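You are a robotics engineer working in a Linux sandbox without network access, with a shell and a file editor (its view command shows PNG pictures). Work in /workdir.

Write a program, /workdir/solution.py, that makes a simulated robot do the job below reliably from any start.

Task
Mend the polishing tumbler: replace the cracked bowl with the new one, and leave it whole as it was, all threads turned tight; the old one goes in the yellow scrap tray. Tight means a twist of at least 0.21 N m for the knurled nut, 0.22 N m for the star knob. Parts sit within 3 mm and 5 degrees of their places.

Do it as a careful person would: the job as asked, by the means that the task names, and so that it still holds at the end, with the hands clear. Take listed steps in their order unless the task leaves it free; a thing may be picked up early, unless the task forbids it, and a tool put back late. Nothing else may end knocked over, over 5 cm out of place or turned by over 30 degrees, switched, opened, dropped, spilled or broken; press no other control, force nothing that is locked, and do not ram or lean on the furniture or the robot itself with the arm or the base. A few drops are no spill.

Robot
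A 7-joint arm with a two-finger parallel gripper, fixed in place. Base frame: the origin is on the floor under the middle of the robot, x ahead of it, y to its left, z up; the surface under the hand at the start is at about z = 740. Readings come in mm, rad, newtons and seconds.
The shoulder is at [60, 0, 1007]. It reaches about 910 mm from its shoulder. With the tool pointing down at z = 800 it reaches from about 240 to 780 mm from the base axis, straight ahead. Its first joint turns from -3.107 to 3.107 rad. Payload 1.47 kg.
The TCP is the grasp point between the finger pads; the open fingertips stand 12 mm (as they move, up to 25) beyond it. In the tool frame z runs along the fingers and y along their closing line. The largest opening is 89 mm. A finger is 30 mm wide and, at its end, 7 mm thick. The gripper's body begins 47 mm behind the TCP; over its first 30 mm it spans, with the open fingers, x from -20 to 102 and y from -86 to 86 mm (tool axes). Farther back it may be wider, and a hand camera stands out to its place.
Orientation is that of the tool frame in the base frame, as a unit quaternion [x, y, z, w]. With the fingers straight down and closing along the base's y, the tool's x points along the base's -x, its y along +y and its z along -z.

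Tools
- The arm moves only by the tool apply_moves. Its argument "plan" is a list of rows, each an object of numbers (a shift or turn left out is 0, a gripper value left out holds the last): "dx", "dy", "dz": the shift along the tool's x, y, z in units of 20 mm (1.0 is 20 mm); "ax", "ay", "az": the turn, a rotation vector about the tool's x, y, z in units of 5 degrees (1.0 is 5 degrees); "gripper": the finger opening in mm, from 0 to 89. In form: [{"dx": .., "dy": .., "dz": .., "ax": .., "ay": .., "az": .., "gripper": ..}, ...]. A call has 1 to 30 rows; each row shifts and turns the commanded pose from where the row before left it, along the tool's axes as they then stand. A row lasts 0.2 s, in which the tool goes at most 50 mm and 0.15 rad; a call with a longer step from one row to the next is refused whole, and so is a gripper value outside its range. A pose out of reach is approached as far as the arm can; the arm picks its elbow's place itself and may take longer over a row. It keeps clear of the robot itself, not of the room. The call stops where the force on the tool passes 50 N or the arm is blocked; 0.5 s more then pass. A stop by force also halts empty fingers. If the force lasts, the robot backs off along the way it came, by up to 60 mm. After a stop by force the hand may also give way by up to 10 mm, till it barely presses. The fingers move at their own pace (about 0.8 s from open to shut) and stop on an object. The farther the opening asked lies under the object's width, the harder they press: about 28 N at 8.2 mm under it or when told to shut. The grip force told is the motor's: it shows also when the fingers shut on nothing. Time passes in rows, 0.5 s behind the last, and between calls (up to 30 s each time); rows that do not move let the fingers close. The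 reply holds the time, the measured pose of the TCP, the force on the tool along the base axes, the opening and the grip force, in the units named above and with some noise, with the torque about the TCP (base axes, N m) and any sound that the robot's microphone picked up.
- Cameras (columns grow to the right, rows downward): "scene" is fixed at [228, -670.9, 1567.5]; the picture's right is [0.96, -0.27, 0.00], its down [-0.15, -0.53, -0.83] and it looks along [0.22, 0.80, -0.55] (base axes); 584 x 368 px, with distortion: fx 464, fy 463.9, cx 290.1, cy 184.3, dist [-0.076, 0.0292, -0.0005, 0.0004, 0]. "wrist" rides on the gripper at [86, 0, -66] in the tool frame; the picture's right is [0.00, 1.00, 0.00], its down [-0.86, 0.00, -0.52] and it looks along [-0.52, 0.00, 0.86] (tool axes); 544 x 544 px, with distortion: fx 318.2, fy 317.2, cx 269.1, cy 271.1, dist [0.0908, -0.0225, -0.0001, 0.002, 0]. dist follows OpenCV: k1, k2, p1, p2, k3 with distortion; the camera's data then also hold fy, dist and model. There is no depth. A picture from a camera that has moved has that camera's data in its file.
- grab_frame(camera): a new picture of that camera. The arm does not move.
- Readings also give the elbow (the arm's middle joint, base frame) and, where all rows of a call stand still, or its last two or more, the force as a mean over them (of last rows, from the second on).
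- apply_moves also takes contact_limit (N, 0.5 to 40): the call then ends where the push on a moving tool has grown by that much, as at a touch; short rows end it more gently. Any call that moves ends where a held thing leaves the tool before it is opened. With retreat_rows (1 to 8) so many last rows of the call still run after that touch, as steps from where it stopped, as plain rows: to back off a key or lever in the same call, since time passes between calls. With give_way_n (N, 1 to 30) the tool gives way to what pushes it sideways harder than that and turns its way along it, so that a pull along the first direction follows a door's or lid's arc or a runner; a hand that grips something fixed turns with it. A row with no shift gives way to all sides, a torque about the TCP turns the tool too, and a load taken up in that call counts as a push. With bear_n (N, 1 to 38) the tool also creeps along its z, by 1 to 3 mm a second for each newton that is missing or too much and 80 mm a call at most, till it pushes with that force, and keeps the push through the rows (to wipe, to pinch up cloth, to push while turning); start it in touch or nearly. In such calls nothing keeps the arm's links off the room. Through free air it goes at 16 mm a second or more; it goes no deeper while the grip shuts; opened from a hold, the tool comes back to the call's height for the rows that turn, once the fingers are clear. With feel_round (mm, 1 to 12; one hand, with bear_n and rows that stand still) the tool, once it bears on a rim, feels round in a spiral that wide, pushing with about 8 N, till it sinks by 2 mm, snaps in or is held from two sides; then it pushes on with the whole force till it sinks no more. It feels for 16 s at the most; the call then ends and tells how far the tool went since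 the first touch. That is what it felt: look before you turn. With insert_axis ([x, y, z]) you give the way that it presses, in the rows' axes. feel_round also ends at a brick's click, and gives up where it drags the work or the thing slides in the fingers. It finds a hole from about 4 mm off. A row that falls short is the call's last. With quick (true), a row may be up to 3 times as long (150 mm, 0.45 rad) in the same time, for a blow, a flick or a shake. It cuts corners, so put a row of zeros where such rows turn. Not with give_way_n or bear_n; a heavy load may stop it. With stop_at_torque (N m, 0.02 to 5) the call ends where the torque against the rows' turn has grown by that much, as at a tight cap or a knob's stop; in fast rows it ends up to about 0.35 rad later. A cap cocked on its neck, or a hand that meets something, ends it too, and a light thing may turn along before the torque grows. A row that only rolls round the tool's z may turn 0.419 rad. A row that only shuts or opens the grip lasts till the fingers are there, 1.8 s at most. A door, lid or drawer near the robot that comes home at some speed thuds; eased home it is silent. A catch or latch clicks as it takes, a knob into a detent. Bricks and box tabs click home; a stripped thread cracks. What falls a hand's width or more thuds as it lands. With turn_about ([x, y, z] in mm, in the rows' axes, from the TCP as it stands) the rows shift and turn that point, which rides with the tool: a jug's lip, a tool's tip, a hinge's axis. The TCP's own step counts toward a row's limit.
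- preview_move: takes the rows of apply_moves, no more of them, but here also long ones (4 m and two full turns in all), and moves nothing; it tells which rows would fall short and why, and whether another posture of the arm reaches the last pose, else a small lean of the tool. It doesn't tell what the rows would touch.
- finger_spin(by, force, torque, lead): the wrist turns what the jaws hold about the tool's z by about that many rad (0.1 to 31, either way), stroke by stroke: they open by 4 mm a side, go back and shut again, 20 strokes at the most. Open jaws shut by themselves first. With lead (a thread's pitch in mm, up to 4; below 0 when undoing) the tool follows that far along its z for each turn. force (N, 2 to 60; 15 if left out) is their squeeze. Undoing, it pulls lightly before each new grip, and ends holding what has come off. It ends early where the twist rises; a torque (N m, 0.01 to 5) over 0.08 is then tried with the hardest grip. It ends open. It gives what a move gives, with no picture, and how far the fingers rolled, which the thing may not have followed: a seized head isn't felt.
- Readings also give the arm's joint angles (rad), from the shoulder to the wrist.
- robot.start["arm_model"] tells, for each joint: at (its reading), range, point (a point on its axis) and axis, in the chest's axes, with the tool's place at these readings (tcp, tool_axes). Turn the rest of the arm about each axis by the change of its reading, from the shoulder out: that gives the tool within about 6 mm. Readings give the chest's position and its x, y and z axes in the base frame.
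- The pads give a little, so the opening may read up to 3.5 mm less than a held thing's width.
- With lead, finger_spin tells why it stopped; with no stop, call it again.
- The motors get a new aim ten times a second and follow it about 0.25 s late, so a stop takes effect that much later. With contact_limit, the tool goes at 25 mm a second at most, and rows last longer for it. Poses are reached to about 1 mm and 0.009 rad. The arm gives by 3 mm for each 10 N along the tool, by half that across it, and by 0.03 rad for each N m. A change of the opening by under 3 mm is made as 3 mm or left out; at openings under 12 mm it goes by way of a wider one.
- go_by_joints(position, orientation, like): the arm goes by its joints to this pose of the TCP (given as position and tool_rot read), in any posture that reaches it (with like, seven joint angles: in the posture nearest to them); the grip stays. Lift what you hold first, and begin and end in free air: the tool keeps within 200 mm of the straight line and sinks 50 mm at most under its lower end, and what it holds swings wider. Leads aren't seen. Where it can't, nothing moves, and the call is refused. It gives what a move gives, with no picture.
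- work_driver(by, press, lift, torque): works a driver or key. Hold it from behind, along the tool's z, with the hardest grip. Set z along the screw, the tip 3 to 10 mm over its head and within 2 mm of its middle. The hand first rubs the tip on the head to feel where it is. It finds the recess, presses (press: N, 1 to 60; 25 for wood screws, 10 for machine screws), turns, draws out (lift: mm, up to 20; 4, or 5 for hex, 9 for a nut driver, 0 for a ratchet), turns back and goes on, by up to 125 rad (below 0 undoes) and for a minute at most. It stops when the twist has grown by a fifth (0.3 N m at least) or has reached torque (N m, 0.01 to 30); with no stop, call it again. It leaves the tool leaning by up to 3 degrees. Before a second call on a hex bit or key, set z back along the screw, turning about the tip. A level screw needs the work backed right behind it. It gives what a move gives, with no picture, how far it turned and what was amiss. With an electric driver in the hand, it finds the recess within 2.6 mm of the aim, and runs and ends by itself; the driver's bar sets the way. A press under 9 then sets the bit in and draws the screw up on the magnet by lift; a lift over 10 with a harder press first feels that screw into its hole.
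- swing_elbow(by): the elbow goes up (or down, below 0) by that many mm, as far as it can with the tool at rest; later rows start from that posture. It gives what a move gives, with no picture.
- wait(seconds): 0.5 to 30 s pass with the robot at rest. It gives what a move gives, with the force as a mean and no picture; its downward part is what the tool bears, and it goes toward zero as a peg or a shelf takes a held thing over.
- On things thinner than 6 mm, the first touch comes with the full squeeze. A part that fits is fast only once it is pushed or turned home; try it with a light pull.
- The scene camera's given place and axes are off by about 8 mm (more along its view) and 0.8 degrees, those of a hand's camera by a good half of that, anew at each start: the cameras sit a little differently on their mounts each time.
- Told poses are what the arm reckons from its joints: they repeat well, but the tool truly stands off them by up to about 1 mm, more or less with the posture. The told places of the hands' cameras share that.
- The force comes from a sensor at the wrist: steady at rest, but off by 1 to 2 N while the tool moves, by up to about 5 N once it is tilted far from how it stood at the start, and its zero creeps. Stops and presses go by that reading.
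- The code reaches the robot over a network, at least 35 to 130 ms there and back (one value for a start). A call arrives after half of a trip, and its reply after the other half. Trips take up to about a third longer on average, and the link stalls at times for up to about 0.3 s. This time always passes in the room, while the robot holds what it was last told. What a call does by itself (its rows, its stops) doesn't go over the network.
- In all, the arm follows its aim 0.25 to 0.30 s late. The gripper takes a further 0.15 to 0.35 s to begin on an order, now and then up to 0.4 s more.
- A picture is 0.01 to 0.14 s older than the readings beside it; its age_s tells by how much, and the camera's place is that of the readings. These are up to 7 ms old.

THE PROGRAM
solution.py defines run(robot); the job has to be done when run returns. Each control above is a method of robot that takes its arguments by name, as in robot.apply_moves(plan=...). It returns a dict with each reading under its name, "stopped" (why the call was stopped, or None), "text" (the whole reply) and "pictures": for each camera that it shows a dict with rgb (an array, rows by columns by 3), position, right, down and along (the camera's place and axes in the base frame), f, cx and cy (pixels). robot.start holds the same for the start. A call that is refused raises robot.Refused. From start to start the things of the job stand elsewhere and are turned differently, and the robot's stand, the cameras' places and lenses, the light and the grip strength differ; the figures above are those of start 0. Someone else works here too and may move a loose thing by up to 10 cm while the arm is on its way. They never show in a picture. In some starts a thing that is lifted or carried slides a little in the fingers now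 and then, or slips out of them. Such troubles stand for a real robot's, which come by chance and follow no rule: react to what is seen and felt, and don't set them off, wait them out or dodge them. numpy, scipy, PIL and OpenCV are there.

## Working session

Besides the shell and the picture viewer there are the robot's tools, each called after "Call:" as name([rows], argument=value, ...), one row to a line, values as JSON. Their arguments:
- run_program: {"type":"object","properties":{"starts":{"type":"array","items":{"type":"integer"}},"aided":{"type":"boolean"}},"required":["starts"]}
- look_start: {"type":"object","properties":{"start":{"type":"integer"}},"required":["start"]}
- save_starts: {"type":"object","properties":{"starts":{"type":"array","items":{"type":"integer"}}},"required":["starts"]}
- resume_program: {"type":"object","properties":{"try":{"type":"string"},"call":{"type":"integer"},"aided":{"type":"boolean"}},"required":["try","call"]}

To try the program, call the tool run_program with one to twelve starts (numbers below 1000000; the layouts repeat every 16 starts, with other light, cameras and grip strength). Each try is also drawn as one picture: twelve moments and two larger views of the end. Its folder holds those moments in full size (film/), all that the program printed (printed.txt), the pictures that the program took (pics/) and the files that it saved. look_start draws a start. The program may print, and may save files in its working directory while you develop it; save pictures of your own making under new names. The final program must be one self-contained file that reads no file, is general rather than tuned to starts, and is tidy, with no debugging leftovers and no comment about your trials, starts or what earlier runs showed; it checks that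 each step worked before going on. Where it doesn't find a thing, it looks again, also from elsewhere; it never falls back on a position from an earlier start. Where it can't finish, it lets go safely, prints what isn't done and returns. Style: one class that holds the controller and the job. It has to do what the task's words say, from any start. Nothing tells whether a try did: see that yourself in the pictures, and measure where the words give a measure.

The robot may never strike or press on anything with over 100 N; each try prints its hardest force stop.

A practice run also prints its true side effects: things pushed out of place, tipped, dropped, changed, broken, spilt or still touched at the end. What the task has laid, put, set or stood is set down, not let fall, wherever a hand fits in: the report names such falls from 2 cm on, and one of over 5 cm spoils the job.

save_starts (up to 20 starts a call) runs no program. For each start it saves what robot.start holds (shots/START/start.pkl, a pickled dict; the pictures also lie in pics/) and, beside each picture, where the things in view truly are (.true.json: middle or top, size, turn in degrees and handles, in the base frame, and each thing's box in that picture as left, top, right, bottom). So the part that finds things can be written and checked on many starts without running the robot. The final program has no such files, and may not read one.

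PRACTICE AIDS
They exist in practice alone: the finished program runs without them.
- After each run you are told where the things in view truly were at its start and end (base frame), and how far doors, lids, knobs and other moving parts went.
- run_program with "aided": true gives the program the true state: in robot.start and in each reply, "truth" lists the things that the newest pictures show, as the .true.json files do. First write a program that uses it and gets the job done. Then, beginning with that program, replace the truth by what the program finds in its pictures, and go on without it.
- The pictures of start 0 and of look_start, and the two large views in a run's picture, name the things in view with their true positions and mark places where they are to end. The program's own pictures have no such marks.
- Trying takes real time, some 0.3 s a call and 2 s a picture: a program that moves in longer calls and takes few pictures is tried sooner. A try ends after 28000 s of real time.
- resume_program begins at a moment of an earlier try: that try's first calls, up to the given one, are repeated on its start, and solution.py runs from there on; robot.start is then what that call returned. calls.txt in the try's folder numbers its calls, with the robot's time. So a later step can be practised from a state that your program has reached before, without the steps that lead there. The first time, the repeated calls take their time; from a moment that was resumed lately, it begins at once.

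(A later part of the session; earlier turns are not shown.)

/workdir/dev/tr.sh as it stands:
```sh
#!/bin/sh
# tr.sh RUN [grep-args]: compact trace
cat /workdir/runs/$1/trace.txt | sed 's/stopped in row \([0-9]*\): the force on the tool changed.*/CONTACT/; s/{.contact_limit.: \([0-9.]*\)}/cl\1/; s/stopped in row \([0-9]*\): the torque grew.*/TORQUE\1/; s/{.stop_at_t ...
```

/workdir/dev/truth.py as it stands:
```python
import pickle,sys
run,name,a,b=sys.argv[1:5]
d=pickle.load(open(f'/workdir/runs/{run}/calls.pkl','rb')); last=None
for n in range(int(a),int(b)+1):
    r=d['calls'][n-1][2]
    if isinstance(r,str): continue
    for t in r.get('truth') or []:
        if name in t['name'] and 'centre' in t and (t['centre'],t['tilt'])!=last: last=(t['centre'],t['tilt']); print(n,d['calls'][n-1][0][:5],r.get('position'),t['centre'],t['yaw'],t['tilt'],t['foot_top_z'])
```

```bash
cd /workdir/dev; ./tr.sh 018_start0 135 | sed -n '/== transfer (nut,put_on)/,/== transfer (lid,put_on)/p' | grep -v 'go_by\|^ feel\|pic$' | cut -c1-135 | head -150
```

```text
== transfer (nut,put_on)
  #294 apply1  t538.6 p[506.5,334.3,996.5] F[-0.4,0.0,-0.3] Tz0.0 g38.4 j7 0.047  
 choose (nut,[402.0,618.0,740.0],(([0.0,0.0,-26.5],0.00),([4.17,0.0,-28. -> {score=23.00 foot=[402.0,618.0,740.0] point=[402.0,618.0,76
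  #295 apply13  t542.1 p[402.2,618.3,846.5] F[-0.7,0.0,-0.6] Tz0.0 g38.4 j7 0.096  
 spot (view,nut,[402.0,618.0,740.0],30) -> {foot=[400.44,619.44,740.0] score=0.91} 
  #297 apply1  t543.1 p[400.6,619.0,837.4] F[-0.5,-0.1,-0.3] Tz0.0 g38.4 j7 0.101  
  #299 apply2 cl4.0 t547.2 p[401.1,619.6,767.7] F[-0.6,0.0,0.0] Tz0.0 g38.4 j7 0.11  
  #300 apply1  t548.6 p[401.1,619.5,767.6] F[-0.3,-0.3,-0.1] Tz0.0 g27.9 j7 0.11  
  #301 apply1  t549.4 p[401.0,619.4,781.5] F[-0.8,0.1,-1.1] Tz0.0 g27.9 j7 0.108  
 choose (nut,arr,(([0.0,0.0,-26.5],0.00)),arr) -> {score=59.18 foot=[462.0,546.0,740.0] point=[462.0,546.0,766.5] roll=1.50 tilt=0.00 o
  #302 apply26  t555.5 p[462.6,547.0,849.4] F[-0.6,0.0,-0.1] Tz0.0 g27.9 j7 1.522  
 spot (view,nut,[462.6,547.0,822.14],10) -> {foot=[462.67,545.84,822.14] score=0.86} 
 weigh_up (nut,view) -> None offset [0.67,-0.95,-26.5]
  #304 apply1  t556.4 p[462.1,547.1,837.2] F[-0.6,-0.1,-0.5] Tz0.01 g27.9 j7 1.522  
  #305 apply2 cl4.0 t559.3 p[461.8,547.1,779.4] F[-0.8,0.1,-0.6] Tz0.01 g27.9 j7 1.524  
  #306 apply1 cl3.0 t560.7 p[462.1,547.2,767.4] F[-0.2,0.3,0.0] Tz0.0 g27.9 j7 1.524 CONTACT
  #307 apply1  t561.9 p[462.1,547.2,767.4] F[-0.6,0.2,-0.1] Tz0.0 g38.8 j7 1.524  
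  #308 apply2  t562.9 p[462.2,547.3,812.5] F[-0.4,-0.2,-0.5] Tz0.0 g38.8 j7 1.522  
  #309 apply1  t563.7 p[462.2,547.5,812.5] F[-0.5,0.0,-0.3] Tz0.0 g38.8 j7 1.522  
  #310 apply9  t566.2 p[451.4,553.3,808.0] F[0.3,0.0,-1.2] Tz-0.02 g38.8 j7 2.026  
  #311 apply1  t567.0 p[451.7,554.1,784.3] F[-0.2,0.2,-0.9] Tz0.01 g38.8 j7 2.047  
  #313 apply1 cl3.0 t569.0 p[451.4,552.5,767.8] F[0.1,-0.2,-0.7] Tz0.03 g38.8 j7 2.061  
  #314 apply1  t570.1 p[451.5,552.4,767.9] F[0.0,-0.1,-0.4] Tz0.02 g27.9 j7 2.061  
  #315 apply15  t573.9 p[479.0,534.9,789.1] F[-0.7,-0.2,-0.2] Tz-0.05 g27.9 j7 1.244  
  #316 apply1 cl3.0 t575.7 p[478.8,535.3,769.4] F[-0.6,-0.6,1.0] Tz-0.05 g27.9 j7 1.234 CONTACT
  #317 apply1  t576.9 p[478.8,535.2,769.3] F[-0.7,-0.5,0.4] Tz-0.04 g38.8 j7 1.234  
  #318 apply2  t577.9 p[478.3,534.6,814.0] F[-0.8,-0.4,0.0] Tz-0.05 g38.8 j7 1.264  
 topple (nut,{score=59.18 foot=[462.0,546.0,740.0] point=[462.0,546.0,766. -> None 
  #319 apply1  t578.6 p[478.5,534.9,814.4] F[-0.7,-0.2,0.3] Tz-0.04 g38.8 j7 1.264  
  #320 apply14  t582.2 p[447.4,554.5,807.3] F[-0.1,-0.2,-1.2] Tz0.03 g38.8 j7 2.039  
  #321 apply1  t583.1 p[447.5,554.5,782.6] F[-0.1,-0.3,-1.0] Tz0.03 g38.8 j7 2.056  
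  #323 apply1 cl3.0 t585.1 p[448.2,554.4,767.4] F[0.0,-0.4,-1.1] Tz0.04 g38.8 j7 2.066  
  #324 apply1  t586.5 p[448.2,554.5,767.8] F[0.0,-0.4,-0.6] Tz0.03 g27.2 j7 2.066  
  #325 apply15  t590.0 p[472.3,539.0,789.1] F[-1.8,-0.2,0.1] Tz-0.07 g27.2 j7 1.253  
  #326 apply1 cl3.0 t591.7 p[472.6,539.5,769.5] F[-1.1,-0.2,0.5] Tz-0.02 g27.2 j7 1.243 CONTACT
  #327 apply1  t592.9 p[472.6,539.5,769.5] F[-0.9,0.1,0.2] Tz-0.02 g39.4 j7 1.243  
  #328 apply2  t593.9 p[473.3,538.3,815.1] F[-0.6,-0.5,0.2] Tz-0.06 g39.4 j7 1.271  
 topple (nut,{score=59.18 foot=[462.0,546.0,740.0] point=[462.0,546.0,766. -> None 
  #329 apply1  t594.7 p[473.1,538.5,814.6] F[-0.5,-0.4,0.0] Tz-0.04 g39.4 j7 1.271  
  #330 apply25  t600.2 p[456.5,296.5,1016.4] F[-0.6,-0.6,-0.5] Tz0.0 g39.4 j7 -0.044  
  #331 apply1  t601.8 p[457.0,296.9,1017.0] F[-0.4,0.0,-0.2] Tz0.0 g88.7 j7 -0.042  
 spot (view,new,[507.47,334.67,825.0],120) -> {foot=[508.8,334.85,825.0] score=0.62} 
 spot (view,nut,[507.47,334.67,884.0],5) -> None 
  #333 apply5  t603.8 p[461.3,468.3,1017.5] F[-0.4,0.1,0.0] Tz-0.01 g88.7 j7 0.082  
  #334 apply1  t604.6 p[461.2,468.1,1017.2] F[-0.3,-0.3,-0.4] Tz0.01 g88.7 j7 0.082  
 spot (view,nut,[502.0,516.0,740.0],150) -> {foot=[460.48,548.27,740.0] score=0.97} 
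 patch (view,nut,[502.0,516.0,740.0],150) -> {foot=[460.98,547.94,740.0] score=0.64 heading=None} 
  #336 apply2  t605.8 p[423.5,497.8,1017.0] F[-0.4,-0.5,-0.1] Tz0.01 g88.7 j7 0.086  
  #337 apply1  t606.5 p[423.2,497.5,1017.3] F[-0.5,-0.4,-0.3] Tz0.0 g88.7 j7 0.084  
 patch (view,nut,[460.48,548.27,740.0],25) -> {foot=[460.02,548.42,740.0] score=0.62 heading=None} 
 search (nut) -> None 
  #339 apply1  t609.0 p[423.2,497.5,1017.3] F[-0.6,-0.2,-0.1] Tz-0.01 g39.4 j7 0.084  
 choose (nut,[460.02,548.42,740.0],(([0.0,0.0,-26.5],0.00),([4.17,0.0,-2 -> {score=23.00 foot=[460.02,548.42,740.0] point=[460.02,548.4
  #340 apply8  t612.1 p[460.2,549.3,847.7] F[-0.4,0.0,0.0] Tz0.01 g39.4 j7 0.126  
 spot (view,nut,[460.02,548.42,740.0],30) -> {foot=[460.92,549.26,740.0] score=0.69} 
  #342 apply1  t613.8 p[461.6,549.3,837.0] F[-0.4,0.0,-0.1] Tz0.01 g39.4 j7 0.127  
  #344 apply2 cl4.0 t618.0 p[460.5,549.1,767.3] F[-0.3,-0.1,-0.1] Tz0.01 g39.4 j7 0.14  
  #345 apply1  t619.1 p[460.6,549.1,767.6] F[-0.4,0.0,0.3] Tz0.01 g27.2 j7 0.14  
  #346 apply1  t620.1 p[460.9,549.1,782.6] F[-0.4,0.0,-0.6] Tz0.01 g27.2 j7 0.138  
 choose (nut,arr,(([0.0,0.0,-26.5],0.00)),arr) -> {score=59.18 foot=[462.0,546.0,740.0] point=[462.0,546.0,766.5] roll=1.50 tilt=0.00 o
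  #347 apply25  t626.8 p[462.1,546.7,848.1] F[-0.3,-0.1,-0.6] Tz0.01 g27.2 j7 1.536  
 spot (view,nut,[462.1,546.7,820.84],10) -> None 
 weigh_up (nut,view) -> None offset [0.0,0.0,-26.5]
  #349 apply1  t628.5 p[462.2,546.6,836.9] F[-0.5,-0.2,-0.7] Tz0.0 g27.2 j7 1.538  
  #350 apply2 cl4.0 t631.4 p[461.8,546.4,778.9] F[-0.3,0.0,-0.8] Tz0.01 g27.2 j7 1.539  
  #351 apply1 cl3.0 t632.8 p[462.2,545.8,767.3] F[-0.8,0.0,0.1] Tz0.01 g27.2 j7 1.539 CONTACT
  #352 apply1  t634.0 p[462.2,545.8,767.3] F[-0.6,0.1,-0.1] Tz0.01 g39.4 j7 1.539  
  #353 apply2  t635.0 p[462.1,545.7,813.0] F[0.0,0.2,-0.4] Tz0.01 g39.4 j7 1.534  
  #354 apply2  t636.5 p[462.2,546.0,801.8] F[-0.5,-0.2,-0.2] Tz0.01 g20.4 j7 1.536  
  #355 apply1 cl3.0 t638.6 p[462.3,546.0,776.4] F[-0.5,-0.3,0.3] Tz0.01 g20.4 j7 1.536 CONTACT
  #356 apply1  t639.5 p[461.8,546.4,806.5] F[0.0,0.1,0.0] Tz0.01 g20.4 j7 1.534  
 touch_top (nut,[462.0,546.0,740.0]) -> -5.00 
  #357 apply1  t640.7 p[461.8,546.3,806.8] F[-0.4,-0.1,-0.5] Tz0.01 g39.4 j7 1.534  
  #358 apply9  t643.2 p[452.1,553.0,807.8] F[0.0,-0.5,-0.9] Tz0.06 g39.4 j7 2.039  
  #359 apply1  t644.2 p[451.8,552.5,781.9] F[0.1,-0.4,-1.0] Tz0.03 g39.4 j7 2.059  
  #361 apply1 cl3.0 t646.1 p[451.5,552.5,768.1] F[0.4,-0.3,-0.9] Tz0.01 g39.4 j7 2.07  
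  #362 apply1  t647.5 p[451.5,552.4,768.1] F[0.2,-0.5,-0.5] Tz0.02 g27.2 j7 2.07  
  #363 apply15  t651.1 p[479.7,534.8,789.1] F[-0.8,-0.3,0.2] Tz-0.04 g27.2 j7 1.253  
  #364 apply1 cl3.0 t652.8 p[478.7,533.8,769.5] F[-0.5,-0.3,1.1] Tz-0.04 g27.2 j7 1.241 CONTACT
  #365 apply1  t654.2 p[479.3,534.5,769.5] F[-0.8,-0.3,0.3] Tz-0.04 g39.1 j7 1.243  
  #366 apply2  t655.2 p[479.6,534.2,814.5] F[-0.7,-0.5,0.1] Tz-0.04 g39.1 j7 1.272  
 topple (nut,{score=59.18 foot=[462.0,546.0,740.0] point=[462.0,546.0,766. -> None 
  #367 apply6  t657.7 p[461.7,546.0,801.8] F[-0.2,0.1,0.0] Tz0.01 g21.1 j7 1.539  
  #368 apply1 cl3.0 t659.6 p[461.5,546.2,770.1] F[-0.3,0.0,-0.1] Tz0.0 g21.1 j7 1.539  
  #369 apply1  t661.2 p[461.6,545.7,805.8] F[-0.7,-0.1,-0.2] Tz0.0 g21.1 j7 1.536  
!! put_on: LookupError('the knurled nut was not felt')
  #370 apply1  t663.3 p[461.8,545.7,807.1] F[-0.6,-0.1,-0.2] Tz0.0 g39.1 j7 1.536  
  #371 apply17  t668.2 p[457.1,298.1,1016.7] F[-0.4,0.0,-0.4] Tz-0.01 g39.1 j7 -0.037  
  #372 apply1  t670.6 p[456.8,297.1,1016.7] F[-0.3,-0.3,-0.2] Tz0.0 g88.7 j7 -0.038  
 spot (view,new,[507.47,334.67,825.0],120) -> {foot=[508.73,334.77,825.0] score=0.61} 
 spot (view,nut,[507.47,334.67,884.0],5) -> None 
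  #374 apply6  t673.4 p[425.3,495.2,1018.2] F[-0.2,0.0,0.1] Tz0.0 g88.7 j7 0.077  
  #375 apply1  t674.9 p[424.5,495.3,1016.5] F[-0.3,-0.1,-0.2] Tz0.0 g88.7 j7 0.079  
 spot (view,nut,[462.0,546.0,740.0],150) -> {foot=[481.84,527.19,740.0] score=0.97} 
 patch (view,nut,[462.0,546.0,740.0],150) -> {foot=[481.87,527.27,740.0] score=0.63 heading=None} 
  #377 apply1  t676.0 p[442.5,477.5,1017.0] F[-0.2,-0.2,-0.1] Tz0.01 g88.7 j7 0.068  
  #378 apply1  t676.8 p[442.1,477.8,1016.7] F[-0.2,0.0,-0.2] Tz0.0 g88.7 j7 0.068  
 patch (view,nut,[481.84,527.19,740.0],25) -> {foot=[482.13,527.5,740.0] score=0.63 heading=None} 
 search (nut) -> None 
  #380 apply1  t678.6 p[442.1,477.8,1016.7] F[-0.3,-0.1,-0.3] Tz0.0 g39.4 j7 0.068  
 choose (nut,[482.13,527.5,740.0],(([0.0,0.0,-26.5],0.00),([4.17,0.0,-28 -> {score=23.00 foot=[482.13,527.5,740.0] point=[482.13,527.5,
  #381 apply8  t681.2 p[481.6,527.4,846.7] F[-0.4,0.1,-0.5] Tz0.0 g39.4 j7 0.11  
 spot (view,nut,[482.13,527.5,740.0],30) -> {foot=[481.85,527.26,740.0] score=0.89} 
  #383 apply1  t682.1 p[482.0,527.4,837.6] F[-0.1,0.2,0.0] Tz0.01 g39.4 j7 0.112  
  #385 apply2 cl4.0 t686.3 p[481.6,527.1,767.2] F[-0.4,-0.2,-0.2] Tz0.01 g39.4 j7 0.124  
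  #386 apply1  t687.5 p[481.6,527.1,767.2] F[-0.6,-0.2,-0.1] Tz0.01 g26.9 j7 0.124  
  #387 apply1  t688.4 p[482.0,527.2,782.8] F[-0.4,-0.1,-0.8] Tz0.0 g26.9 j7 0.12  
 choose (nut,arr,(([0.0,0.0,-26.5],0.00)),arr) -> {score=59.18 foot=[462.0,546.0,740.0] point=[462.0,546.0,766.5] roll=1.50 tilt=0.00 o
  #388 apply25  t694.5 p[461.6,545.6,847.2] F[-0.4,0.0,-1.2] Tz0.0 g26.9 j7 1.527  
 spot (view,nut,[461.6,545.6,819.94],10) -> {foot=[462.04,544.36,819.94] score=0.86} 
 weigh_up (nut,view) -> None offset [1.04,-0.81,-26.5]
  #390 apply1  t695.3 p[461.9,547.6,838.2] F[-0.2,0.0,-0.6] Tz0.0 g26.9 j7 1.529  
  #391 apply2 cl4.0 t698.2 p[461.9,547.1,779.6] F[-0.2,0.2,-0.7] Tz0.01 g26.9 j7 1.531  
  #392 apply1 cl3.0 t699.7 p[461.7,546.9,766.9] F[-0.4,0.1,0.2] Tz0.0 g26.9 j7 1.531 CONTACT
  #393 apply1  t700.9 p[461.7,546.9,766.9] F[-0.6,0.1,-0.1] Tz0.01 g39.1 j7 1.531  
  #394 apply2  t702.0 p[462.4,547.4,811.8] F[-0.6,-0.4,-0.5] Tz0.0 g39.1 j7 1.527  
  #395 apply2  t703.8 p[462.1,545.8,801.4] F[-0.4,0.1,-0.2] Tz0.01 g21.1 j7 1.527  
  #396 apply1 cl3.0 t705.5 p[462.6,546.3,781.4] F[0.0,0.2,0.2] Tz0.0 g21.1 j7 1.527 CONTACT
  #397 apply1  t706.5 p[462.1,546.3,806.5] F[-0.1,0.3,-0.2] Tz0.0 g21.1 j7 1.527  
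 touch_top (nut,[462.0,546.0,740.0]) -> 0.00 
 set_upright (nut) -> None 
  #398 apply1  t707.6 p[462.0,546.1,806.3] F[-0.3,-0.2,-0.1] Tz0.01 g39.1 j7 1.527  
 choose (nut,[462.0,546.0,740.0],(([0.0,0.0,-26.5],0.00),([4.17,0.0,-28. -> {score=23.00 foot=[462.0,546.0,740.0] point=[462.0,546.0,76
  #399 apply16  t711.7 p[462.4,546.0,846.7] F[-0.7,0.1,-0.6] Tz0.0 g39.1 j7 0.098  
 spot (view,nut,[462.0,546.0,740.0],30) -> {foot=[462.66,545.17,740.0] score=0.91} 
  #401 apply1  t712.6 p[463.2,545.1,837.0] F[-0.2,0.3,0.1] Tz0.01 g39.1 j7 0.098  
  #403 apply2 cl4.0 t716.8 p[462.8,545.1,767.4] F[-0.4,0.2,-0.2] Tz0.01 g39.1 j7 0.108  
  #404 apply1  t718.1 p[462.8,545.2,767.5] F[-0.4,0.1,-0.1] Tz0.0 g27.2 j7 0.108  
  #405 apply1  t719.1 p[462.4,545.1,781.8] F[-0.3,0.3,-0.7] Tz0.0 g27.2 j7 0.106  
  #406 apply23  t724.4 p[507.2,335.0,1013.6] F[-0.3,0.3,-0.7] Tz0.0 g27.2 j7 -2.087  
 spot (view,new,[507.47,334.67,825.0],120) -> {foot=[507.95,334.33,825.0] score=0.59} 
 follow_stud (view) -> None axis [508.44,335.03]
 spot (view,nut,[507.2,335.0,986.34],10) -> {foot=[505.8,334.51,986.34] score=0.83} 
 weigh_up (nut,view) -> None offset [1.19,0.89,-26.5]
  #408 apply1  t725.2 p[510.4,335.2,981.7] F[-0.4,0.5,-0.2] Tz0.01 g27.2 j7 -2.082  
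  #410 apply2 cl5.0 t729.5 p[509.5,335.5,918.7] F[-0.7,0.3,0.4] Tz0.02 g27.2 j7 -2.058 CONTACT
 slide (913.00,7.00,7) -> True 
  #411 apply1  t730.9 p[509.5,335.5,918.8] F[-0.5,0.3,0.1] Tz0.0 g39.1 j7 -2.058  
  #412 apply5  t732.8 p[508.3,335.7,917.6] F[1.0,2.7,1.2] Tz0.02 g27.2 j7 -2.058  
  #413 apply11 tq0.1 t735.6 p[508.5,335.9,916.6] F[2.0,3.0,0.0] Tz0.03 g27.2 j7 2.176  
  #414 apply15  t740.3 p[509.1,335.8,917.1] F[-1.1,-0.2,1.8] Tz0.01 g27.5 j7 -2.044  
  #415 apply11 tq0.1 t743.9 p[508.3,336.6,916.0] F[-3.4,0.2,0.6] Tz0.02 g27.5 j7 2.19  
  #416 apply15  t748.6 p[508.3,336.0,916.3] F[-1.1,-0.4,1.9] Tz0.01 g27.5 j7 -2.061  
  #417 apply11 tq0.1 t751.4 p[508.4,336.0,915.4] F[-0.5,0.2,-0.2] Tz-0.01 g27.5 j7 2.176  
  #418 apply15  t756.3 p[508.1,336.1,915.8] F[-0.8,-0.1,2.0] Tz0.0 g27.2 j7 -2.051  
  #419 apply11 tq0.1 t759.0 p[508.4,335.7,914.9] F[0.1,0.3,0.2] Tz0.0 g27.2 j7 2.18  
  #420 apply15  t763.9 p[508.5,336.0,915.1] F[-0.6,-0.5,2.1] Tz0.0 g27.9 j7 -2.056  
  #421 apply11 tq0.1 t767.1 p[508.3,335.9,913.9] F[-0.2,0.7,0.2] Tz0.02 g27.9 j7 2.18  
  #422 apply15  t772.1 p[508.4,335.7,914.0] F[-1.0,-0.2,1.8] Tz0.01 g27.2 j7 -2.051  
  #423 apply11 tq0.1 t774.9 p[508.2,336.2,913.1] F[0.1,0.4,-0.2] Tz-0.01 g27.2 j7 2.182  
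```

```bash
cd /workdir/dev; ./tr.sh 018_start0 135 | sed -n '/#424 /,$p' | grep -v 'go_by\|^ feel\|pic$' | cut -c1-135 | head -175
```

```text
  #424 apply15  t779.8 p[508.7,335.9,913.0] F[-1.1,-1.6,-0.1] Tz0.0 g27.5 j7 -2.059  
  #425 apply11 tq0.1 t783.4 p[508.3,336.5,912.0] F[0.5,0.3,-0.1] Tz-0.03 g27.5 j7 2.176  
  #426 apply15  t788.5 p[508.7,336.0,914.1] F[-2.7,-3.2,2.0] Tz0.0 g27.9 j7 -2.056  
  #427 apply11 tq0.1 t792.1 p[508.3,336.2,913.1] F[-0.5,-0.6,2.2] Tz-0.04 g27.9 j7 2.182  
  #428 apply15  t796.9 p[508.9,335.9,911.8] F[-0.6,-0.7,-0.1] Tz0.01 g27.2 j7 -2.058  
  #429 apply11 tq0.1 t799.8 p[508.1,336.0,911.0] F[0.4,-0.3,-0.2] Tz-0.07 g26.9 j7 0.394 TORQUE8
  #430 finge0 {'by': 1.5,'force': 25.0,'torque': 0.3,'lead': 1.0} t811.8 p[508.1,336.0,910.7] F[-0.3,-0.1,0.0] Tz-0.01 g41.1 j7 0.611 t
  #431 apply1  t812.6 p[508.4,336.2,925.9] F[0.0,0.0,-0.2] Tz-0.01 g41.1 j7 0.609  
  #432 apply2  t814.6 p[508.1,334.8,945.8] F[0.1,-0.3,-0.4] Tz-0.01 g21.1 j7 0.606  
  #433 apply1 cl3.0 t816.4 p[508.1,334.8,925.1] F[-0.8,-0.4,0.5] Tz-0.01 g21.1 j7 0.609 CONTACT
  #434 apply1  t817.1 p[507.8,334.5,950.1] F[-0.4,-0.2,-0.5] Tz-0.01 g21.1 j7 0.606  
 touch_top (nut,[508.44,335.03,884.0]) -> -0.30 
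== transfer (lid,put_on)
  #435 apply1  t818.5 p[508.5,335.1,950.5] F[-0.8,0.0,-0.1] Tz-0.01 g59.8 j7 0.606  
  #436 apply11  t821.3 p[458.1,297.2,1016.5] F[0.1,-0.1,0.0] Tz0.0 g59.8 j7 -0.021  
  #437 apply1  t822.7 p[458.1,297.3,1016.6] F[-0.1,0.2,-0.2] Tz-0.02 g88.7 j7 -0.021  
 spot (view,new,[508.44,335.03,825.0],120) -> {foot=[508.57,334.89,825.0] score=0.59} 
 spot (view,lid,[508.44,335.03,889.0],5) -> None 
  #439 apply3  t824.0 p[364.0,341.9,1016.4] F[-0.2,0.1,-0.4] Tz-0.01 g88.7 j7 -0.072  
  #440 apply1  t824.8 p[364.1,342.2,1016.6] F[-0.2,0.0,-0.3] Tz-0.01 g88.7 j7 -0.073  
 spot (view,lid,[406.0,390.0,740.0],150) -> {foot=[365.16,420.69,740.0] score=0.98} 
  #442 apply2  t825.9 p[328.1,370.0,1016.8] F[-0.1,-0.2,0.0] Tz0.0 g88.7 j7 -0.08  
  #443 apply1  t826.6 p[328.3,369.7,1016.7] F[-0.3,-0.3,-0.1] Tz-0.01 g88.7 j7 -0.082  
 search (lid) -> None 
  #445 apply1  t828.2 p[328.3,369.7,1016.7] F[-0.2,-0.3,-0.3] Tz-0.01 g60.9 j7 -0.082  
 choose (lid,[365.16,420.69,740.0],(([0.0,0.0,-38.0],0.00),([4.17,0.0,-4 -> {score=22.40 foot=[365.16,420.69,740.0] point=[365.16,420.6
  #446 apply13  t831.5 p[364.7,420.9,858.7] F[-0.2,-0.6,0.1] Tz-0.01 g60.9 j7 0.689  
 spot (view,lid,[365.16,420.69,740.0],30) -> {foot=[365.16,420.74,740.0] score=0.96} 
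  #448 apply1  t832.3 p[365.2,421.1,848.9] F[-0.3,0.0,-0.2] Tz0.0 g60.9 j7 0.695  
  #450 apply2 cl4.0 t836.5 p[364.5,420.7,778.7] F[-0.4,0.1,-0.2] Tz0.0 g60.9 j7 0.742  
  #451 apply1  t838.2 p[364.6,420.6,778.9] F[0.0,-0.1,-0.1] Tz0.0 g42.2 j7 0.744  
  #452 apply1  t839.0 p[364.6,420.2,793.2] F[-0.3,0.1,-1.1] Tz-0.01 g42.2 j7 0.733  
  #453 apply12  t842.0 p[508.3,335.5,996.8] F[-0.2,-0.1,-0.9] Tz-0.01 g42.2 j7 0.059  
 weigh_up (lid,view) -> None offset [0.06,-0.62,-38.43]
  #455 apply1  t842.8 p[507.5,336.1,992.7] F[-0.2,-0.2,-0.9] Tz0.0 g42.2 j7 0.061  
  #457 apply2 cl5.0 t847.1 p[508.0,335.5,927.7] F[-0.6,-0.2,-0.3] Tz0.0 g42.2 j7 0.07 CONTACT
 slide (923.43,7.00,7) -> True 
  #458 apply3  t848.3 p[508.1,334.7,930.8] F[-2.9,1.6,-0.5] Tz-0.01 g42.2 j7 0.063  
  #459 apply2  t849.3 p[508.2,335.2,927.8] F[-0.8,0.0,-0.7] Tz0.0 g42.2 j7 0.066  
 hangs_on_stud () -> True 
  #460 apply1  t850.7 p[508.3,335.2,927.9] F[-0.1,-0.1,-0.1] Tz-0.01 g60.5 j7 0.066  
  #461 apply2  t851.7 p[507.2,335.8,996.3] F[0.0,0.1,-0.6] Tz-0.01 g60.5 j7 0.056  
== transfer (fibre,put_on)
  #462 apply1  t852.8 p[507.7,335.8,996.9] F[-0.1,-0.3,-0.1] Tz-0.01 g39.1 j7 0.056  
 choose (fibre,[388.0,61.5,753.0],(([0.0,0.0,-25.6],0.00)),arr) -> {score=22.55 foot=[388.0,61.5,753.0] point=[388.0,61.5,778.6] roll=0
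  #463 apply14  t856.3 p[388.1,61.5,859.6] F[-0.3,-0.3,-0.4] Tz-0.01 g39.1 j7 0.428  
 spot (view,fibre,[388.0,61.5,753.0],30) -> {foot=[386.73,60.98,753.0] score=0.93} 
  #465 apply1  t857.1 p[386.1,61.2,849.5] F[-0.3,-0.3,-0.1] Tz-0.01 g39.1 j7 0.426  
  #467 apply2 cl4.0 t861.3 p[387.0,61.2,779.4] F[0.1,-0.3,0.4] Tz0.0 g39.1 j7 0.44  
  #468 apply1  t862.7 p[386.6,61.1,779.6] F[0.1,0.0,0.4] Tz0.0 g27.9 j7 0.44  
  #469 apply1  t863.5 p[386.2,60.9,794.4] F[-0.2,-0.2,-0.2] Tz-0.01 g27.9 j7 0.435  
  #470 apply16  t867.4 p[507.9,335.3,1011.8] F[-0.4,-0.2,-0.8] Tz-0.01 g27.9 j7 0.065  
 spot (view,lid,[508.44,335.03,889.0],120) -> {foot=[509.03,335.15,889.0] score=0.68} 
 follow_stud (view) -> None axis [508.44,335.03]
 spot (view,fibre,[507.9,335.3,985.44],10) -> {foot=[507.73,335.0,985.44] score=0.67} 
 weigh_up (fibre,view) -> None offset [-0.32,-0.14,-25.6]
  #472 apply1  t868.5 p[508.6,335.2,979.6] F[-0.2,-0.1,-0.6] Tz0.0 g27.9 j7 0.063  
  #474 apply1 cl5.0 t871.5 p[508.8,335.5,951.7] F[-0.3,-0.1,0.3] Tz-0.01 g27.9 j7 0.068 CONTACT
 slide (946.60,7.00,7) -> True 
  #475 apply1  t872.7 p[508.8,335.5,951.6] F[0.0,0.0,0.0] Tz-0.01 g39.4 j7 0.068  
  #476 apply2  t873.6 p[508.3,334.9,996.6] F[-0.2,-0.2,-0.5] Tz-0.02 g40.1 j7 0.059  
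== transfer (knob,put_on)
  #477 apply1  t874.8 p[508.3,334.9,996.6] F[0.0,-0.1,-0.5] Tz-0.01 g49.6 j7 0.059  
 choose (knob,[378.0,234.0,740.0],(([0.0,0.0,-26.5],0.00),([4.17,0.0,-28 -> {score=22.10 foot=[378.0,234.0,740.0] point=[378.0,234.0,76
  #478 apply13  t878.1 p[378.1,233.3,846.8] F[-0.4,0.1,-0.6] Tz-0.01 g49.6 j7 -0.922  
 spot (view,knob,[378.0,234.0,740.0],30) -> {foot=[377.92,234.24,740.0] score=0.99} 
  #480 apply1  t879.0 p[377.6,234.3,836.9] F[0.0,-0.2,-0.2] Tz-0.02 g50.0 j7 -0.911  
  #482 apply2 cl4.0 t883.1 p[377.5,234.2,767.5] F[0.1,0.1,-0.1] Tz-0.01 g49.6 j7 -0.824  
  #483 apply1  t885.0 p[377.5,234.3,767.5] F[0.1,-0.1,0.3] Tz-0.02 g37.7 j7 -0.824  
  #484 apply1  t885.8 p[377.5,233.8,782.0] F[-0.3,-0.3,-0.3] Tz-0.02 g37.7 j7 -0.846  
 choose (knob,arr,(([0.0,0.0,-26.5],0.00)),arr) -> {score=61.68 foot=[378.0,438.0,740.0] point=[378.0,438.0,766.5] roll=0.00 tilt=0.00 
  #485 apply18  t890.3 p[377.7,438.4,847.5] F[0.2,-0.4,-0.4] Tz-0.01 g37.7 j7 0.154  
 spot (view,knob,[377.7,438.4,820.24],10) -> {foot=[378.07,438.1,820.24] score=0.98} 
 weigh_up (knob,view) -> None offset [-0.03,-0.48,-26.5]
  #487 apply1  t891.2 p[377.6,438.2,836.9] F[-0.2,-0.2,-0.5] Tz-0.02 g37.7 j7 0.161  
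  #488 apply2 cl4.0 t894.1 p[377.4,438.5,778.7] F[-0.1,-0.2,-0.5] Tz-0.01 g37.7 j7 0.204  
  #489 apply1 cl3.0 t895.5 p[377.8,438.7,767.7] F[-0.1,0.0,0.1] Tz-0.02 g37.7 j7 0.211 CONTACT
  #490 apply1  t896.6 p[377.8,438.6,767.6] F[-0.2,-0.1,-0.3] Tz-0.01 g49.3 j7 0.211  
  #491 apply2  t898.4 p[378.3,438.8,812.4] F[-0.3,0.0,-0.2] Tz-0.01 g49.3 j7 0.178  
  #492 apply1  t900.0 p[377.9,437.8,812.2] F[-0.1,-0.1,-0.4] Tz-0.02 g49.3 j7 0.176  
  #493 apply9  t902.5 p[369.7,427.6,807.9] F[-0.3,-0.2,0.0] Tz-0.02 g49.3 j7 0.382  
  #494 apply1  t903.2 p[371.0,427.2,782.4] F[-0.1,-0.7,0.3] Tz0.03 g49.3 j7 0.391  
  #496 apply1 cl3.0 t905.3 p[370.1,427.9,768.1] F[-0.3,-0.2,0.2] Tz-0.02 g49.3 j7 0.367  
  #497 apply1  t907.2 p[370.1,427.8,768.0] F[-0.3,-0.2,0.2] Tz-0.01 g37.7 j7 0.367  
  #498 apply15  t910.8 p[390.1,454.5,789.8] F[-0.1,-0.4,-0.9] Tz-0.02 g37.7 j7 0.136  
  #499 apply1 cl3.0 t912.4 p[390.1,454.6,773.3] F[-0.3,-0.1,-0.2] Tz0.0 g37.7 j7 0.136 CONTACT
  #500 apply1  t913.6 p[390.1,454.6,773.3] F[-0.4,-0.2,-0.7] Tz0.0 g49.6 j7 0.138  
  #501 apply2  t914.5 p[388.8,453.8,817.9] F[-0.3,-0.4,-0.8] Tz-0.01 g49.6 j7 0.134  
 topple (knob,{score=61.68 foot=[378.0,438.0,740.0] point=[378.0,438.0,766 -> None 
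  #502 apply1  t915.3 p[389.2,453.9,818.0] F[0.0,0.0,-0.7] Tz-0.02 g49.6 j7 0.134  
  #503 apply17  t920.1 p[458.0,297.3,1017.0] F[-0.4,-0.1,-0.3] Tz-0.02 g49.6 j7 -0.051  
  #504 apply1  t922.5 p[458.1,297.2,1016.9] F[0.0,0.1,0.0] Tz-0.01 g88.4 j7 -0.051  
 spot (view,lid,[508.44,335.03,889.0],120) -> {foot=[508.65,335.06,889.0] score=0.97} 
 spot (view,knob,[508.44,335.03,931.0],5) -> None 
 spot (view,knob,[508.44,335.03,900.0],65) -> None 
 patch (view,knob,[508.44,335.03,900.0],65) -> None 
  #506 apply3  t923.8 p[375.7,360.0,1016.6] F[-0.2,-0.3,-0.2] Tz-0.01 g88.4 j7 -0.093  
  #507 apply1  t924.6 p[376.0,360.0,1016.7] F[-0.1,-0.3,-0.2] Tz-0.01 g88.4 j7 -0.094  
 spot (view,knob,[418.0,408.0,740.0],150) -> {foot=[448.97,366.83,740.0] score=0.42} 
 patch (view,knob,[418.0,408.0,740.0],150) -> {foot=[378.64,440.48,740.0] score=0.69 heading=-2.17} 
  #509 apply2  t925.7 p[342.0,389.2,1016.7] F[-0.4,-0.3,-0.2] Tz-0.02 g88.4 j7 -0.101  
  #510 apply1  t926.5 p[341.8,389.4,1016.7] F[-0.1,-0.1,-0.2] Tz-0.01 g88.4 j7 -0.101  
 patch (view,knob,[378.64,440.48,740.0],25) -> {foot=[378.14,440.7,740.0] score=0.69 heading=-2.19} 
 search (knob) -> None 
  #512 apply1  t928.2 p[341.9,389.3,1016.7] F[-0.3,-0.3,0.1] Tz-0.01 g49.6 j7 -0.101  
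 choose (knob,[378.14,440.7,740.0],(([0.0,0.0,-26.5],0.00),([4.17,0.0,-2 -> {score=22.99 foot=[378.14,440.7,740.0] point=[378.14,440.7,
  #513 apply8  t930.4 p[378.0,441.1,847.2] F[0.0,-0.4,-0.2] Tz-0.01 g49.6 j7 0.147  
  #514 apply1  t931.2 p[377.9,440.4,837.0] F[-0.4,-0.1,-0.2] Tz-0.02 g49.6 j7 0.155  
  #516 apply2 cl4.0 t935.4 p[378.2,440.6,767.5] F[-0.1,0.1,-0.4] Tz-0.02 g49.6 j7 0.206  
  #517 apply1  t937.3 p[378.2,440.4,767.5] F[0.0,0.0,-0.3] Tz-0.01 g37.7 j7 0.206  
  #518 apply1  t938.1 p[377.7,440.5,781.7] F[-0.3,-0.1,-0.5] Tz-0.02 g37.7 j7 0.195  
 choose (knob,arr,(([0.0,0.0,-26.5],0.00)),arr) -> {score=61.68 foot=[378.0,438.0,740.0] point=[378.0,438.0,766.5] roll=0.00 tilt=0.00 
  #519 apply13  t941.6 p[377.9,438.7,847.6] F[-0.5,-0.3,-0.4] Tz-0.02 g37.7 j7 0.152  
 spot (view,knob,[377.9,438.7,820.34],10) -> {foot=[383.88,446.98,820.34] score=0.94} 
 weigh_up (knob,view) -> None offset [0.4,-0.69,-36.27]
  #521 apply1  t942.5 p[377.6,438.4,847.3] F[-0.4,0.1,-0.4] Tz-0.02 g37.7 j7 0.152  
  #522 apply2 cl4.0 t945.4 p[377.1,438.0,789.3] F[-0.2,-0.2,-0.3] Tz-0.02 g37.7 j7 0.194  
  #523 apply1 cl3.0 t946.8 p[377.5,438.0,767.7] F[-0.1,-0.2,0.9] Tz-0.01 g37.7 j7 0.209  
  #524 apply1  t947.6 p[376.5,437.8,796.7] F[-0.2,-0.5,-0.4] Tz-0.02 g37.7 j7 0.188  
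!! put_on: LookupError('the star knob could not be set down')
  #525 apply1  t948.8 p[376.9,438.2,797.4] F[-0.1,-0.2,-0.4] Tz-0.02 g49.3 j7 0.188  
  #526 apply13  t952.0 p[458.1,297.4,1016.8] F[-0.4,0.0,-0.2] Tz-0.02 g49.3 j7 -0.058  
  #527 apply1  t952.8 p[458.1,297.4,1016.8] F[-0.2,0.1,-0.4] Tz-0.02 g49.3 j7 -0.056  
  #528 apply1  t953.5 p[458.2,297.4,1016.9] F[-0.1,0.3,-0.2] Tz-0.03 g49.3 j7 -0.056  
  #529 apply1  t954.9 p[458.2,297.4,1016.9] F[-0.3,0.1,-0.3] Tz-0.02 g88.7 j7 -0.056  
 spot (view,lid,[508.44,335.03,889.0],120) -> {foot=[508.78,335.01,889.0] score=0.96} 
 spot (view,knob,[508.44,335.03,931.0],5) -> None 
 spot (view,knob,[508.44,335.03,900.0],65) -> None 
 patch (view,knob,[508.44,335.03,900.0],65) -> None 
  #531 apply2  t956.1 p[407.1,258.8,1017.0] F[-0.2,-0.1,-0.3] Tz-0.02 g88.7 j7 -0.119  
  #532 apply1  t956.9 p[407.7,259.4,1016.9] F[-0.1,-0.1,-0.2] Tz-0.02 g88.7 j7 -0.117  
 spot (view,knob,[458.1,297.4,740.0],150) -> {foot=[392.1,416.79,740.0] score=0.57} 
 patch (view,knob,[458.1,297.4,740.0],150) -> {foot=[393.04,425.36,740.0] score=0.53 heading=-2.43} 
  #534 apply4  t958.4 p[352.9,368.3,1017.3] F[-0.2,0.1,-0.5] Tz-0.02 g88.7 j7 -0.112  
  #535 apply1  t959.2 p[353.1,367.6,1017.1] F[0.0,0.0,-0.2] Tz-0.01 g88.7 j7 -0.113  
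 patch (view,knob,[392.1,416.79,740.0],25) -> {foot=[392.18,426.01,740.0] score=0.68 heading=-2.23} 
 search (knob) -> None 
  #537 apply1  t961.1 p[353.2,367.6,1017.2] F[-0.2,0.0,-0.1] Tz-0.02 g49.0 j7 -0.113  
 choose (knob,[392.18,426.01,740.0],(([0.0,0.0,-26.5],0.00),([4.17,0.0,- -> {score=8.99 foot=[392.18,426.01,740.0] point=[392.18,426.01
  #538 apply8  t963.4 p[390.8,426.6,847.2] F[-0.8,0.4,-0.4] Tz-0.01 g49.0 j7 0.152  
  #539 apply1  t964.1 p[391.3,425.6,837.3] F[-1.6,0.6,-0.2] Tz-0.03 g49.0 j7 0.155  
  #541 apply2 cl4.0 t966.1 p[391.9,426.4,831.9] F[-1.8,0.6,-0.8] Tz-0.02 g49.0 j7 0.157 CONTACT
!! pick_up: LookupError('the hand was stopped on its way to the star knob')
  #542 apply1  t966.9 p[391.8,426.5,832.0] F[-1.8,0.4,-0.8] Tz-0.05 g49.0 j7 0.155  
  #543 apply11  t969.7 p[458.3,296.0,1016.4] F[-0.5,-0.2,-0.2] Tz-0.02 g49.0 j7 -0.056  
  #544 apply1  t971.1 p[458.4,296.4,1016.7] F[-0.3,0.0,-0.2] Tz-0.02 g88.7 j7 -0.059  
 spot (view,lid,[508.44,335.03,889.0],120) -> {foot=[494.52,344.07,889.0] score=0.55} 
 spot (view,knob,[494.52,344.07,931.0],5) -> None 
 spot (view,knob,[494.52,344.07,900.0],65) -> None 
 patch (view,knob,[494.52,344.07,900.0],65) -> None 
  #546 apply4  t972.7 p[353.8,375.1,1016.9] F[0.2,-0.8,-0.1] Tz0.01 g88.7 j7 -0.113  
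  #547 apply1  t973.5 p[353.9,375.1,1016.9] F[0.0,-0.3,-0.2] Tz-0.01 g88.7 j7 -0.113  
 spot (view,knob,[392.18,426.01,740.0],150) -> {foot=[450.48,365.93,740.0] score=0.71} 
 patch (view,knob,[392.18,426.01,740.0],150) -> {foot=[392.65,425.78,740.0] score=0.68 heading=-2.20} 
  #549 apply2  t974.6 p[405.2,321.7,1017.4] F[-0.1,0.0,-0.2] Tz-0.02 g88.7 j7 -0.103  
  #550 apply1  t975.4 p[404.8,322.0,1017.3] F[-0.1,-0.2,-0.4] Tz-0.01 g88.7 j7 -0.101  
 patch (view,knob,[450.48,365.93,740.0],25) -> None 
 search (knob) -> None 
  #552 apply1  t977.1 p[404.9,322.0,1017.3] F[-0.2,-0.1,-0.1] Tz-0.02 g50.0 j7 -0.101  
 choose (knob,[450.48,365.93,740.0],(([0.0,0.0,-26.5],0.00),([4.17,0.0,- -> None 
!! pick_up: RuntimeError('the star knob is out of reach')
  #553 apply1  t978.4 p[404.9,322.0,1017.3] F[-0.1,-0.1,0.0] Tz-0.01 g63.9 j7 -0.101  
  #554 apply1 cl8.0 t980.1 p[404.9,321.5,1046.6] F[0.1,-0.5,-0.3] Tz0.0 g63.9 j7 -0.101  
```

```bash
cd /workdir/dev; ./tr.sh 018_start5 150 | sed -n '/== transfer (nut,put_on)/,$p' | grep -v 'go_by\|^ feel\|pic$' | sed -n '9,60p'; python3 truth.py 018_start5 nut 300 345;  python3 truth.py 018_start0 nut 355 372
```

```text
  #305 apply1  t595.7 p[353.3,413.8,782.3] F[-0.7,-0.4,-0.9] Tz0.0 g27.2 j7 -1.171  
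 choose (nut,arr,(([0.0,0.0,-26.5],0.00)),arr) -> {score=38.51 foot=[354.0,426.0,740.0] point=[354.0,426.0,766.5] roll=-1.50 tilt=0.00 offset=[0.0,0.0
  #306 apply14  t599.5 p[353.9,426.6,848.3] F[-0.7,-0.1,-0.5] Tz0.01 g27.2 j7 -1.36  
 spot (view,nut,[353.9,426.6,820.84],10) -> {foot=[353.08,426.73,820.84] score=0.78} 
 weigh_up (nut,view) -> None offset [0.72,0.41,-26.5]
  #308 apply1  t600.5 p[354.3,426.1,837.8] F[-0.3,-0.1,-1.0] Tz0.01 g27.2 j7 -1.351  
  #309 apply2 cl4.0 t603.5 p[354.1,425.8,778.9] F[-0.4,0.0,-0.6] Tz0.01 g27.2 j7 -1.297  
  #310 apply1 cl3.0 t605.0 p[354.6,426.3,767.3] F[-0.4,-0.5,0.6] Tz0.0 g27.2 j7 -1.302 CONTACT
  #311 apply1  t606.2 p[354.6,426.3,767.3] F[-0.4,-0.1,0.1] Tz0.0 g39.2 j7 -1.302  
  #312 apply2  t607.3 p[354.2,425.3,812.1] F[-0.3,-0.3,0.0] Tz0.01 g39.2 j7 -1.34  
  #313 apply1  t608.1 p[354.6,425.5,812.3] F[-0.5,-0.3,0.0] Tz0.0 g39.2 j7 -1.342  
  #314 apply9  t610.7 p[364.0,417.2,808.2] F[0.0,-0.4,-0.3] Tz-0.05 g39.2 j7 -2.22  
  #315 apply1  t611.5 p[363.7,417.7,783.1] F[-0.4,-0.2,0.0] Tz-0.05 g39.2 j7 -2.239  
  #317 apply1 cl3.0 t613.7 p[363.2,417.9,767.9] F[-0.2,0.2,-0.2] Tz0.0 g39.2 j7 -2.251  
  #318 apply1  t615.1 p[363.2,417.9,768.1] F[-0.4,-0.2,0.1] Tz-0.03 g27.2 j7 -2.251  
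  #319 apply15  t618.8 p[338.1,437.9,789.5] F[-0.2,-0.5,-0.6] Tz0.04 g27.2 j7 -0.829  
  #320 apply1 cl3.0 t620.6 p[338.1,437.9,769.4] F[-0.6,-0.3,0.3] Tz0.04 g27.2 j7 -0.805 CONTACT
  #321 apply1  t622.3 p[338.1,437.9,769.3] F[-0.5,-0.1,0.1] Tz0.04 g39.2 j7 -0.805  
  #322 apply2  t623.3 p[337.7,437.4,814.8] F[-0.6,-0.1,-0.3] Tz0.04 g39.6 j7 -0.866  
 topple (nut,{score=38.51 foot=[354.0,426.0,740.0] point=[354.0,426.0,766. -> None 
  #323 apply1  t624.2 p[337.8,437.9,814.8] F[-0.6,0.0,0.0] Tz0.04 g39.6 j7 -0.866  
  #324 apply14  t627.8 p[367.5,415.1,807.9] F[-0.2,-0.4,0.0] Tz-0.05 g39.2 j7 -2.281  
  #325 apply1  t628.6 p[367.3,415.3,782.5] F[-0.2,-0.3,0.1] Tz-0.04 g39.2 j7 -2.306  
  #327 apply1 cl3.0 t631.0 p[367.1,415.1,770.7] F[-0.5,-0.2,0.1] Tz-0.06 g39.6 j7 -2.316 CONTACT
  #328 apply1  t632.3 p[367.0,415.1,770.6] F[-0.4,-0.2,0.0] Tz-0.05 g27.6 j7 -2.316  
  #329 apply15  t636.1 p[343.9,433.8,789.0] F[-0.7,-0.2,-0.5] Tz0.04 g27.6 j7 -0.859  
  #330 apply1 cl3.0 t637.9 p[343.8,433.4,769.3] F[-0.8,0.0,0.3] Tz0.04 g27.6 j7 -0.834 CONTACT
  #331 apply1  t639.1 p[343.8,433.4,769.2] F[-0.6,-0.2,-0.1] Tz0.05 g39.2 j7 -0.834  
  #332 apply2  t640.2 p[343.3,433.2,813.8] F[-0.5,-0.2,0.1] Tz0.04 g39.2 j7 -0.892  
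 topple (nut,{score=38.51 foot=[354.0,426.0,740.0] point=[354.0,426.0,766. -> None 
  #333 apply1  t641.1 p[343.5,433.7,813.9] F[-0.7,-0.1,0.1] Tz0.04 g39.2 j7 -0.892  
  #334 apply28  t647.3 p[428.8,470.8,1018.0] F[-0.3,-0.2,0.1] Tz0.0 g39.2 j7 -0.003  
  #335 apply1  t649.0 p[428.5,470.9,1017.2] F[-0.4,-0.2,0.2] Tz-0.01 g88.8 j7 -0.005  
 spot (view,new,[467.56,520.26,825.0],120) -> {foot=[469.3,520.21,825.0] score=0.65} 
 spot (view,nut,[467.56,520.26,884.0],5) -> None 
  #337 apply4  t650.6 p[353.0,347.1,1016.4] F[-0.6,0.1,0.3] Tz-0.01 g88.8 j7 0.023  
  #338 apply1  t651.5 p[353.2,348.1,1016.7] F[-0.4,-0.2,0.1] Tz0.01 g88.8 j7 0.021  
 spot (view,nut,[394.0,396.0,740.0],150) -> {foot=[389.12,387.06,740.0] score=0.45} 
 patch (view,nut,[394.0,396.0,740.0],150) -> {foot=[389.92,385.73,740.0] score=0.65 heading=None} 
  #340 apply1  t652.6 p[348.6,337.6,1016.8] F[-0.4,-0.1,0.1] Tz0.0 g88.8 j7 0.026  
  #341 apply1  t653.5 p[349.0,337.7,1016.8] F[-0.4,-0.2,0.2] Tz0.0 g88.8 j7 0.026  
 patch (view,nut,[389.92,385.73,740.0],25) -> {foot=[390.07,385.61,740.0] score=0.65 heading=None} 
 search (nut) -> None 
  #343 apply1  t655.5 p[349.0,337.7,1016.9] F[-0.5,-0.1,0.2] Tz0.0 g39.2 j7 0.026  
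 choose (nut,[390.07,385.61,740.0],(([0.0,0.0,-26.5],0.00),([4.17,0.0,-2 -> None 
!! pick_up: RuntimeError('the knurled nut is out of reach')
  #344 apply1  t656.9 p[349.0,337.6,1016.8] F[-0.5,-0.1,0.2] Tz0.0 g53.2 j7 0.026  
  #345 apply1 cl8.0 t658.7 p[348.8,337.2,1047.1] F[-0.5,-0.1,0.3] Tz-0.01 g53.2 j7 0.024  
300 grab_ None [354.0, 414.0, 748.0] 119.0 0 [740.0, 756.0]
304 apply [353.5, 413.2, 767.6] [353.0, 413.0, 748.0] 118.0 0 [740.0, 756.0]
305 apply [353.3, 413.8, 782.3] [353.0, 414.0, 763.0] 118.0 0 [755.0, 771.0]
306 apply [353.9, 426.6, 848.3] [354.0, 426.0, 829.0] 127.0 0 [821.0, 837.0]
307 grab_ None [354.0, 426.0, 828.0] 127.0 0 [820.0, 836.0]
308 apply [354.3, 426.1, 837.8] [354.0, 426.0, 818.0] 127.0 0 [810.0, 826.0]
309 apply [354.1, 425.8, 778.9] [354.0, 426.0, 760.0] 127.0 0 [751.0, 768.0]
310 apply [354.6, 426.3, 767.3] [354.0, 426.0, 748.0] 127.0 0 [740.0, 756.0]
318 apply [363.2, 417.9, 768.1] [354.0, 426.0, 748.0] 127.0 1 [740.0, 756.0]
319 apply [338.1, 437.9, 789.5] [355.0, 426.0, 777.0] 50.0 91 [760.0, 794.0]
320 apply [338.1, 437.9, 769.4] [354.0, 426.0, 757.0] 51.0 91 [740.0, 774.0]
321 apply [338.1, 437.9, 769.3] [370.0, 415.0, 748.0] 107.0 0 [740.0, 756.0]
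328 apply [367.0, 415.1, 770.6] [369.0, 414.0, 748.0] 108.0 0 [740.0, 756.0]
329 apply [343.9, 433.8, 789.0] [362.0, 420.0, 791.0] 53.0 90 [772.0, 810.0]
330 apply [343.8, 433.4, 769.3] [362.0, 419.0, 771.0] 53.0 90 [752.0, 791.0]
331 apply [343.8, 433.4, 769.2] [389.0, 388.0, 755.0] -28.0 136 [736.0, 775.0]
355 apply [462.3, 546.0, 776.4] [463.0, 546.0, 748.0] 135.0 180 [740.0, 756.0]
363 apply [479.7, 534.8, 789.1] [464.0, 546.0, 776.0] 57.0 90 [759.0, 793.0]
364 apply [478.7, 533.8, 769.5] [463.0, 545.0, 756.0] 58.0 90 [739.0, 773.0]
365 apply [479.3, 534.5, 769.5] [483.0, 528.0, 748.0] -23.0 0 [740.0, 756.0]
```

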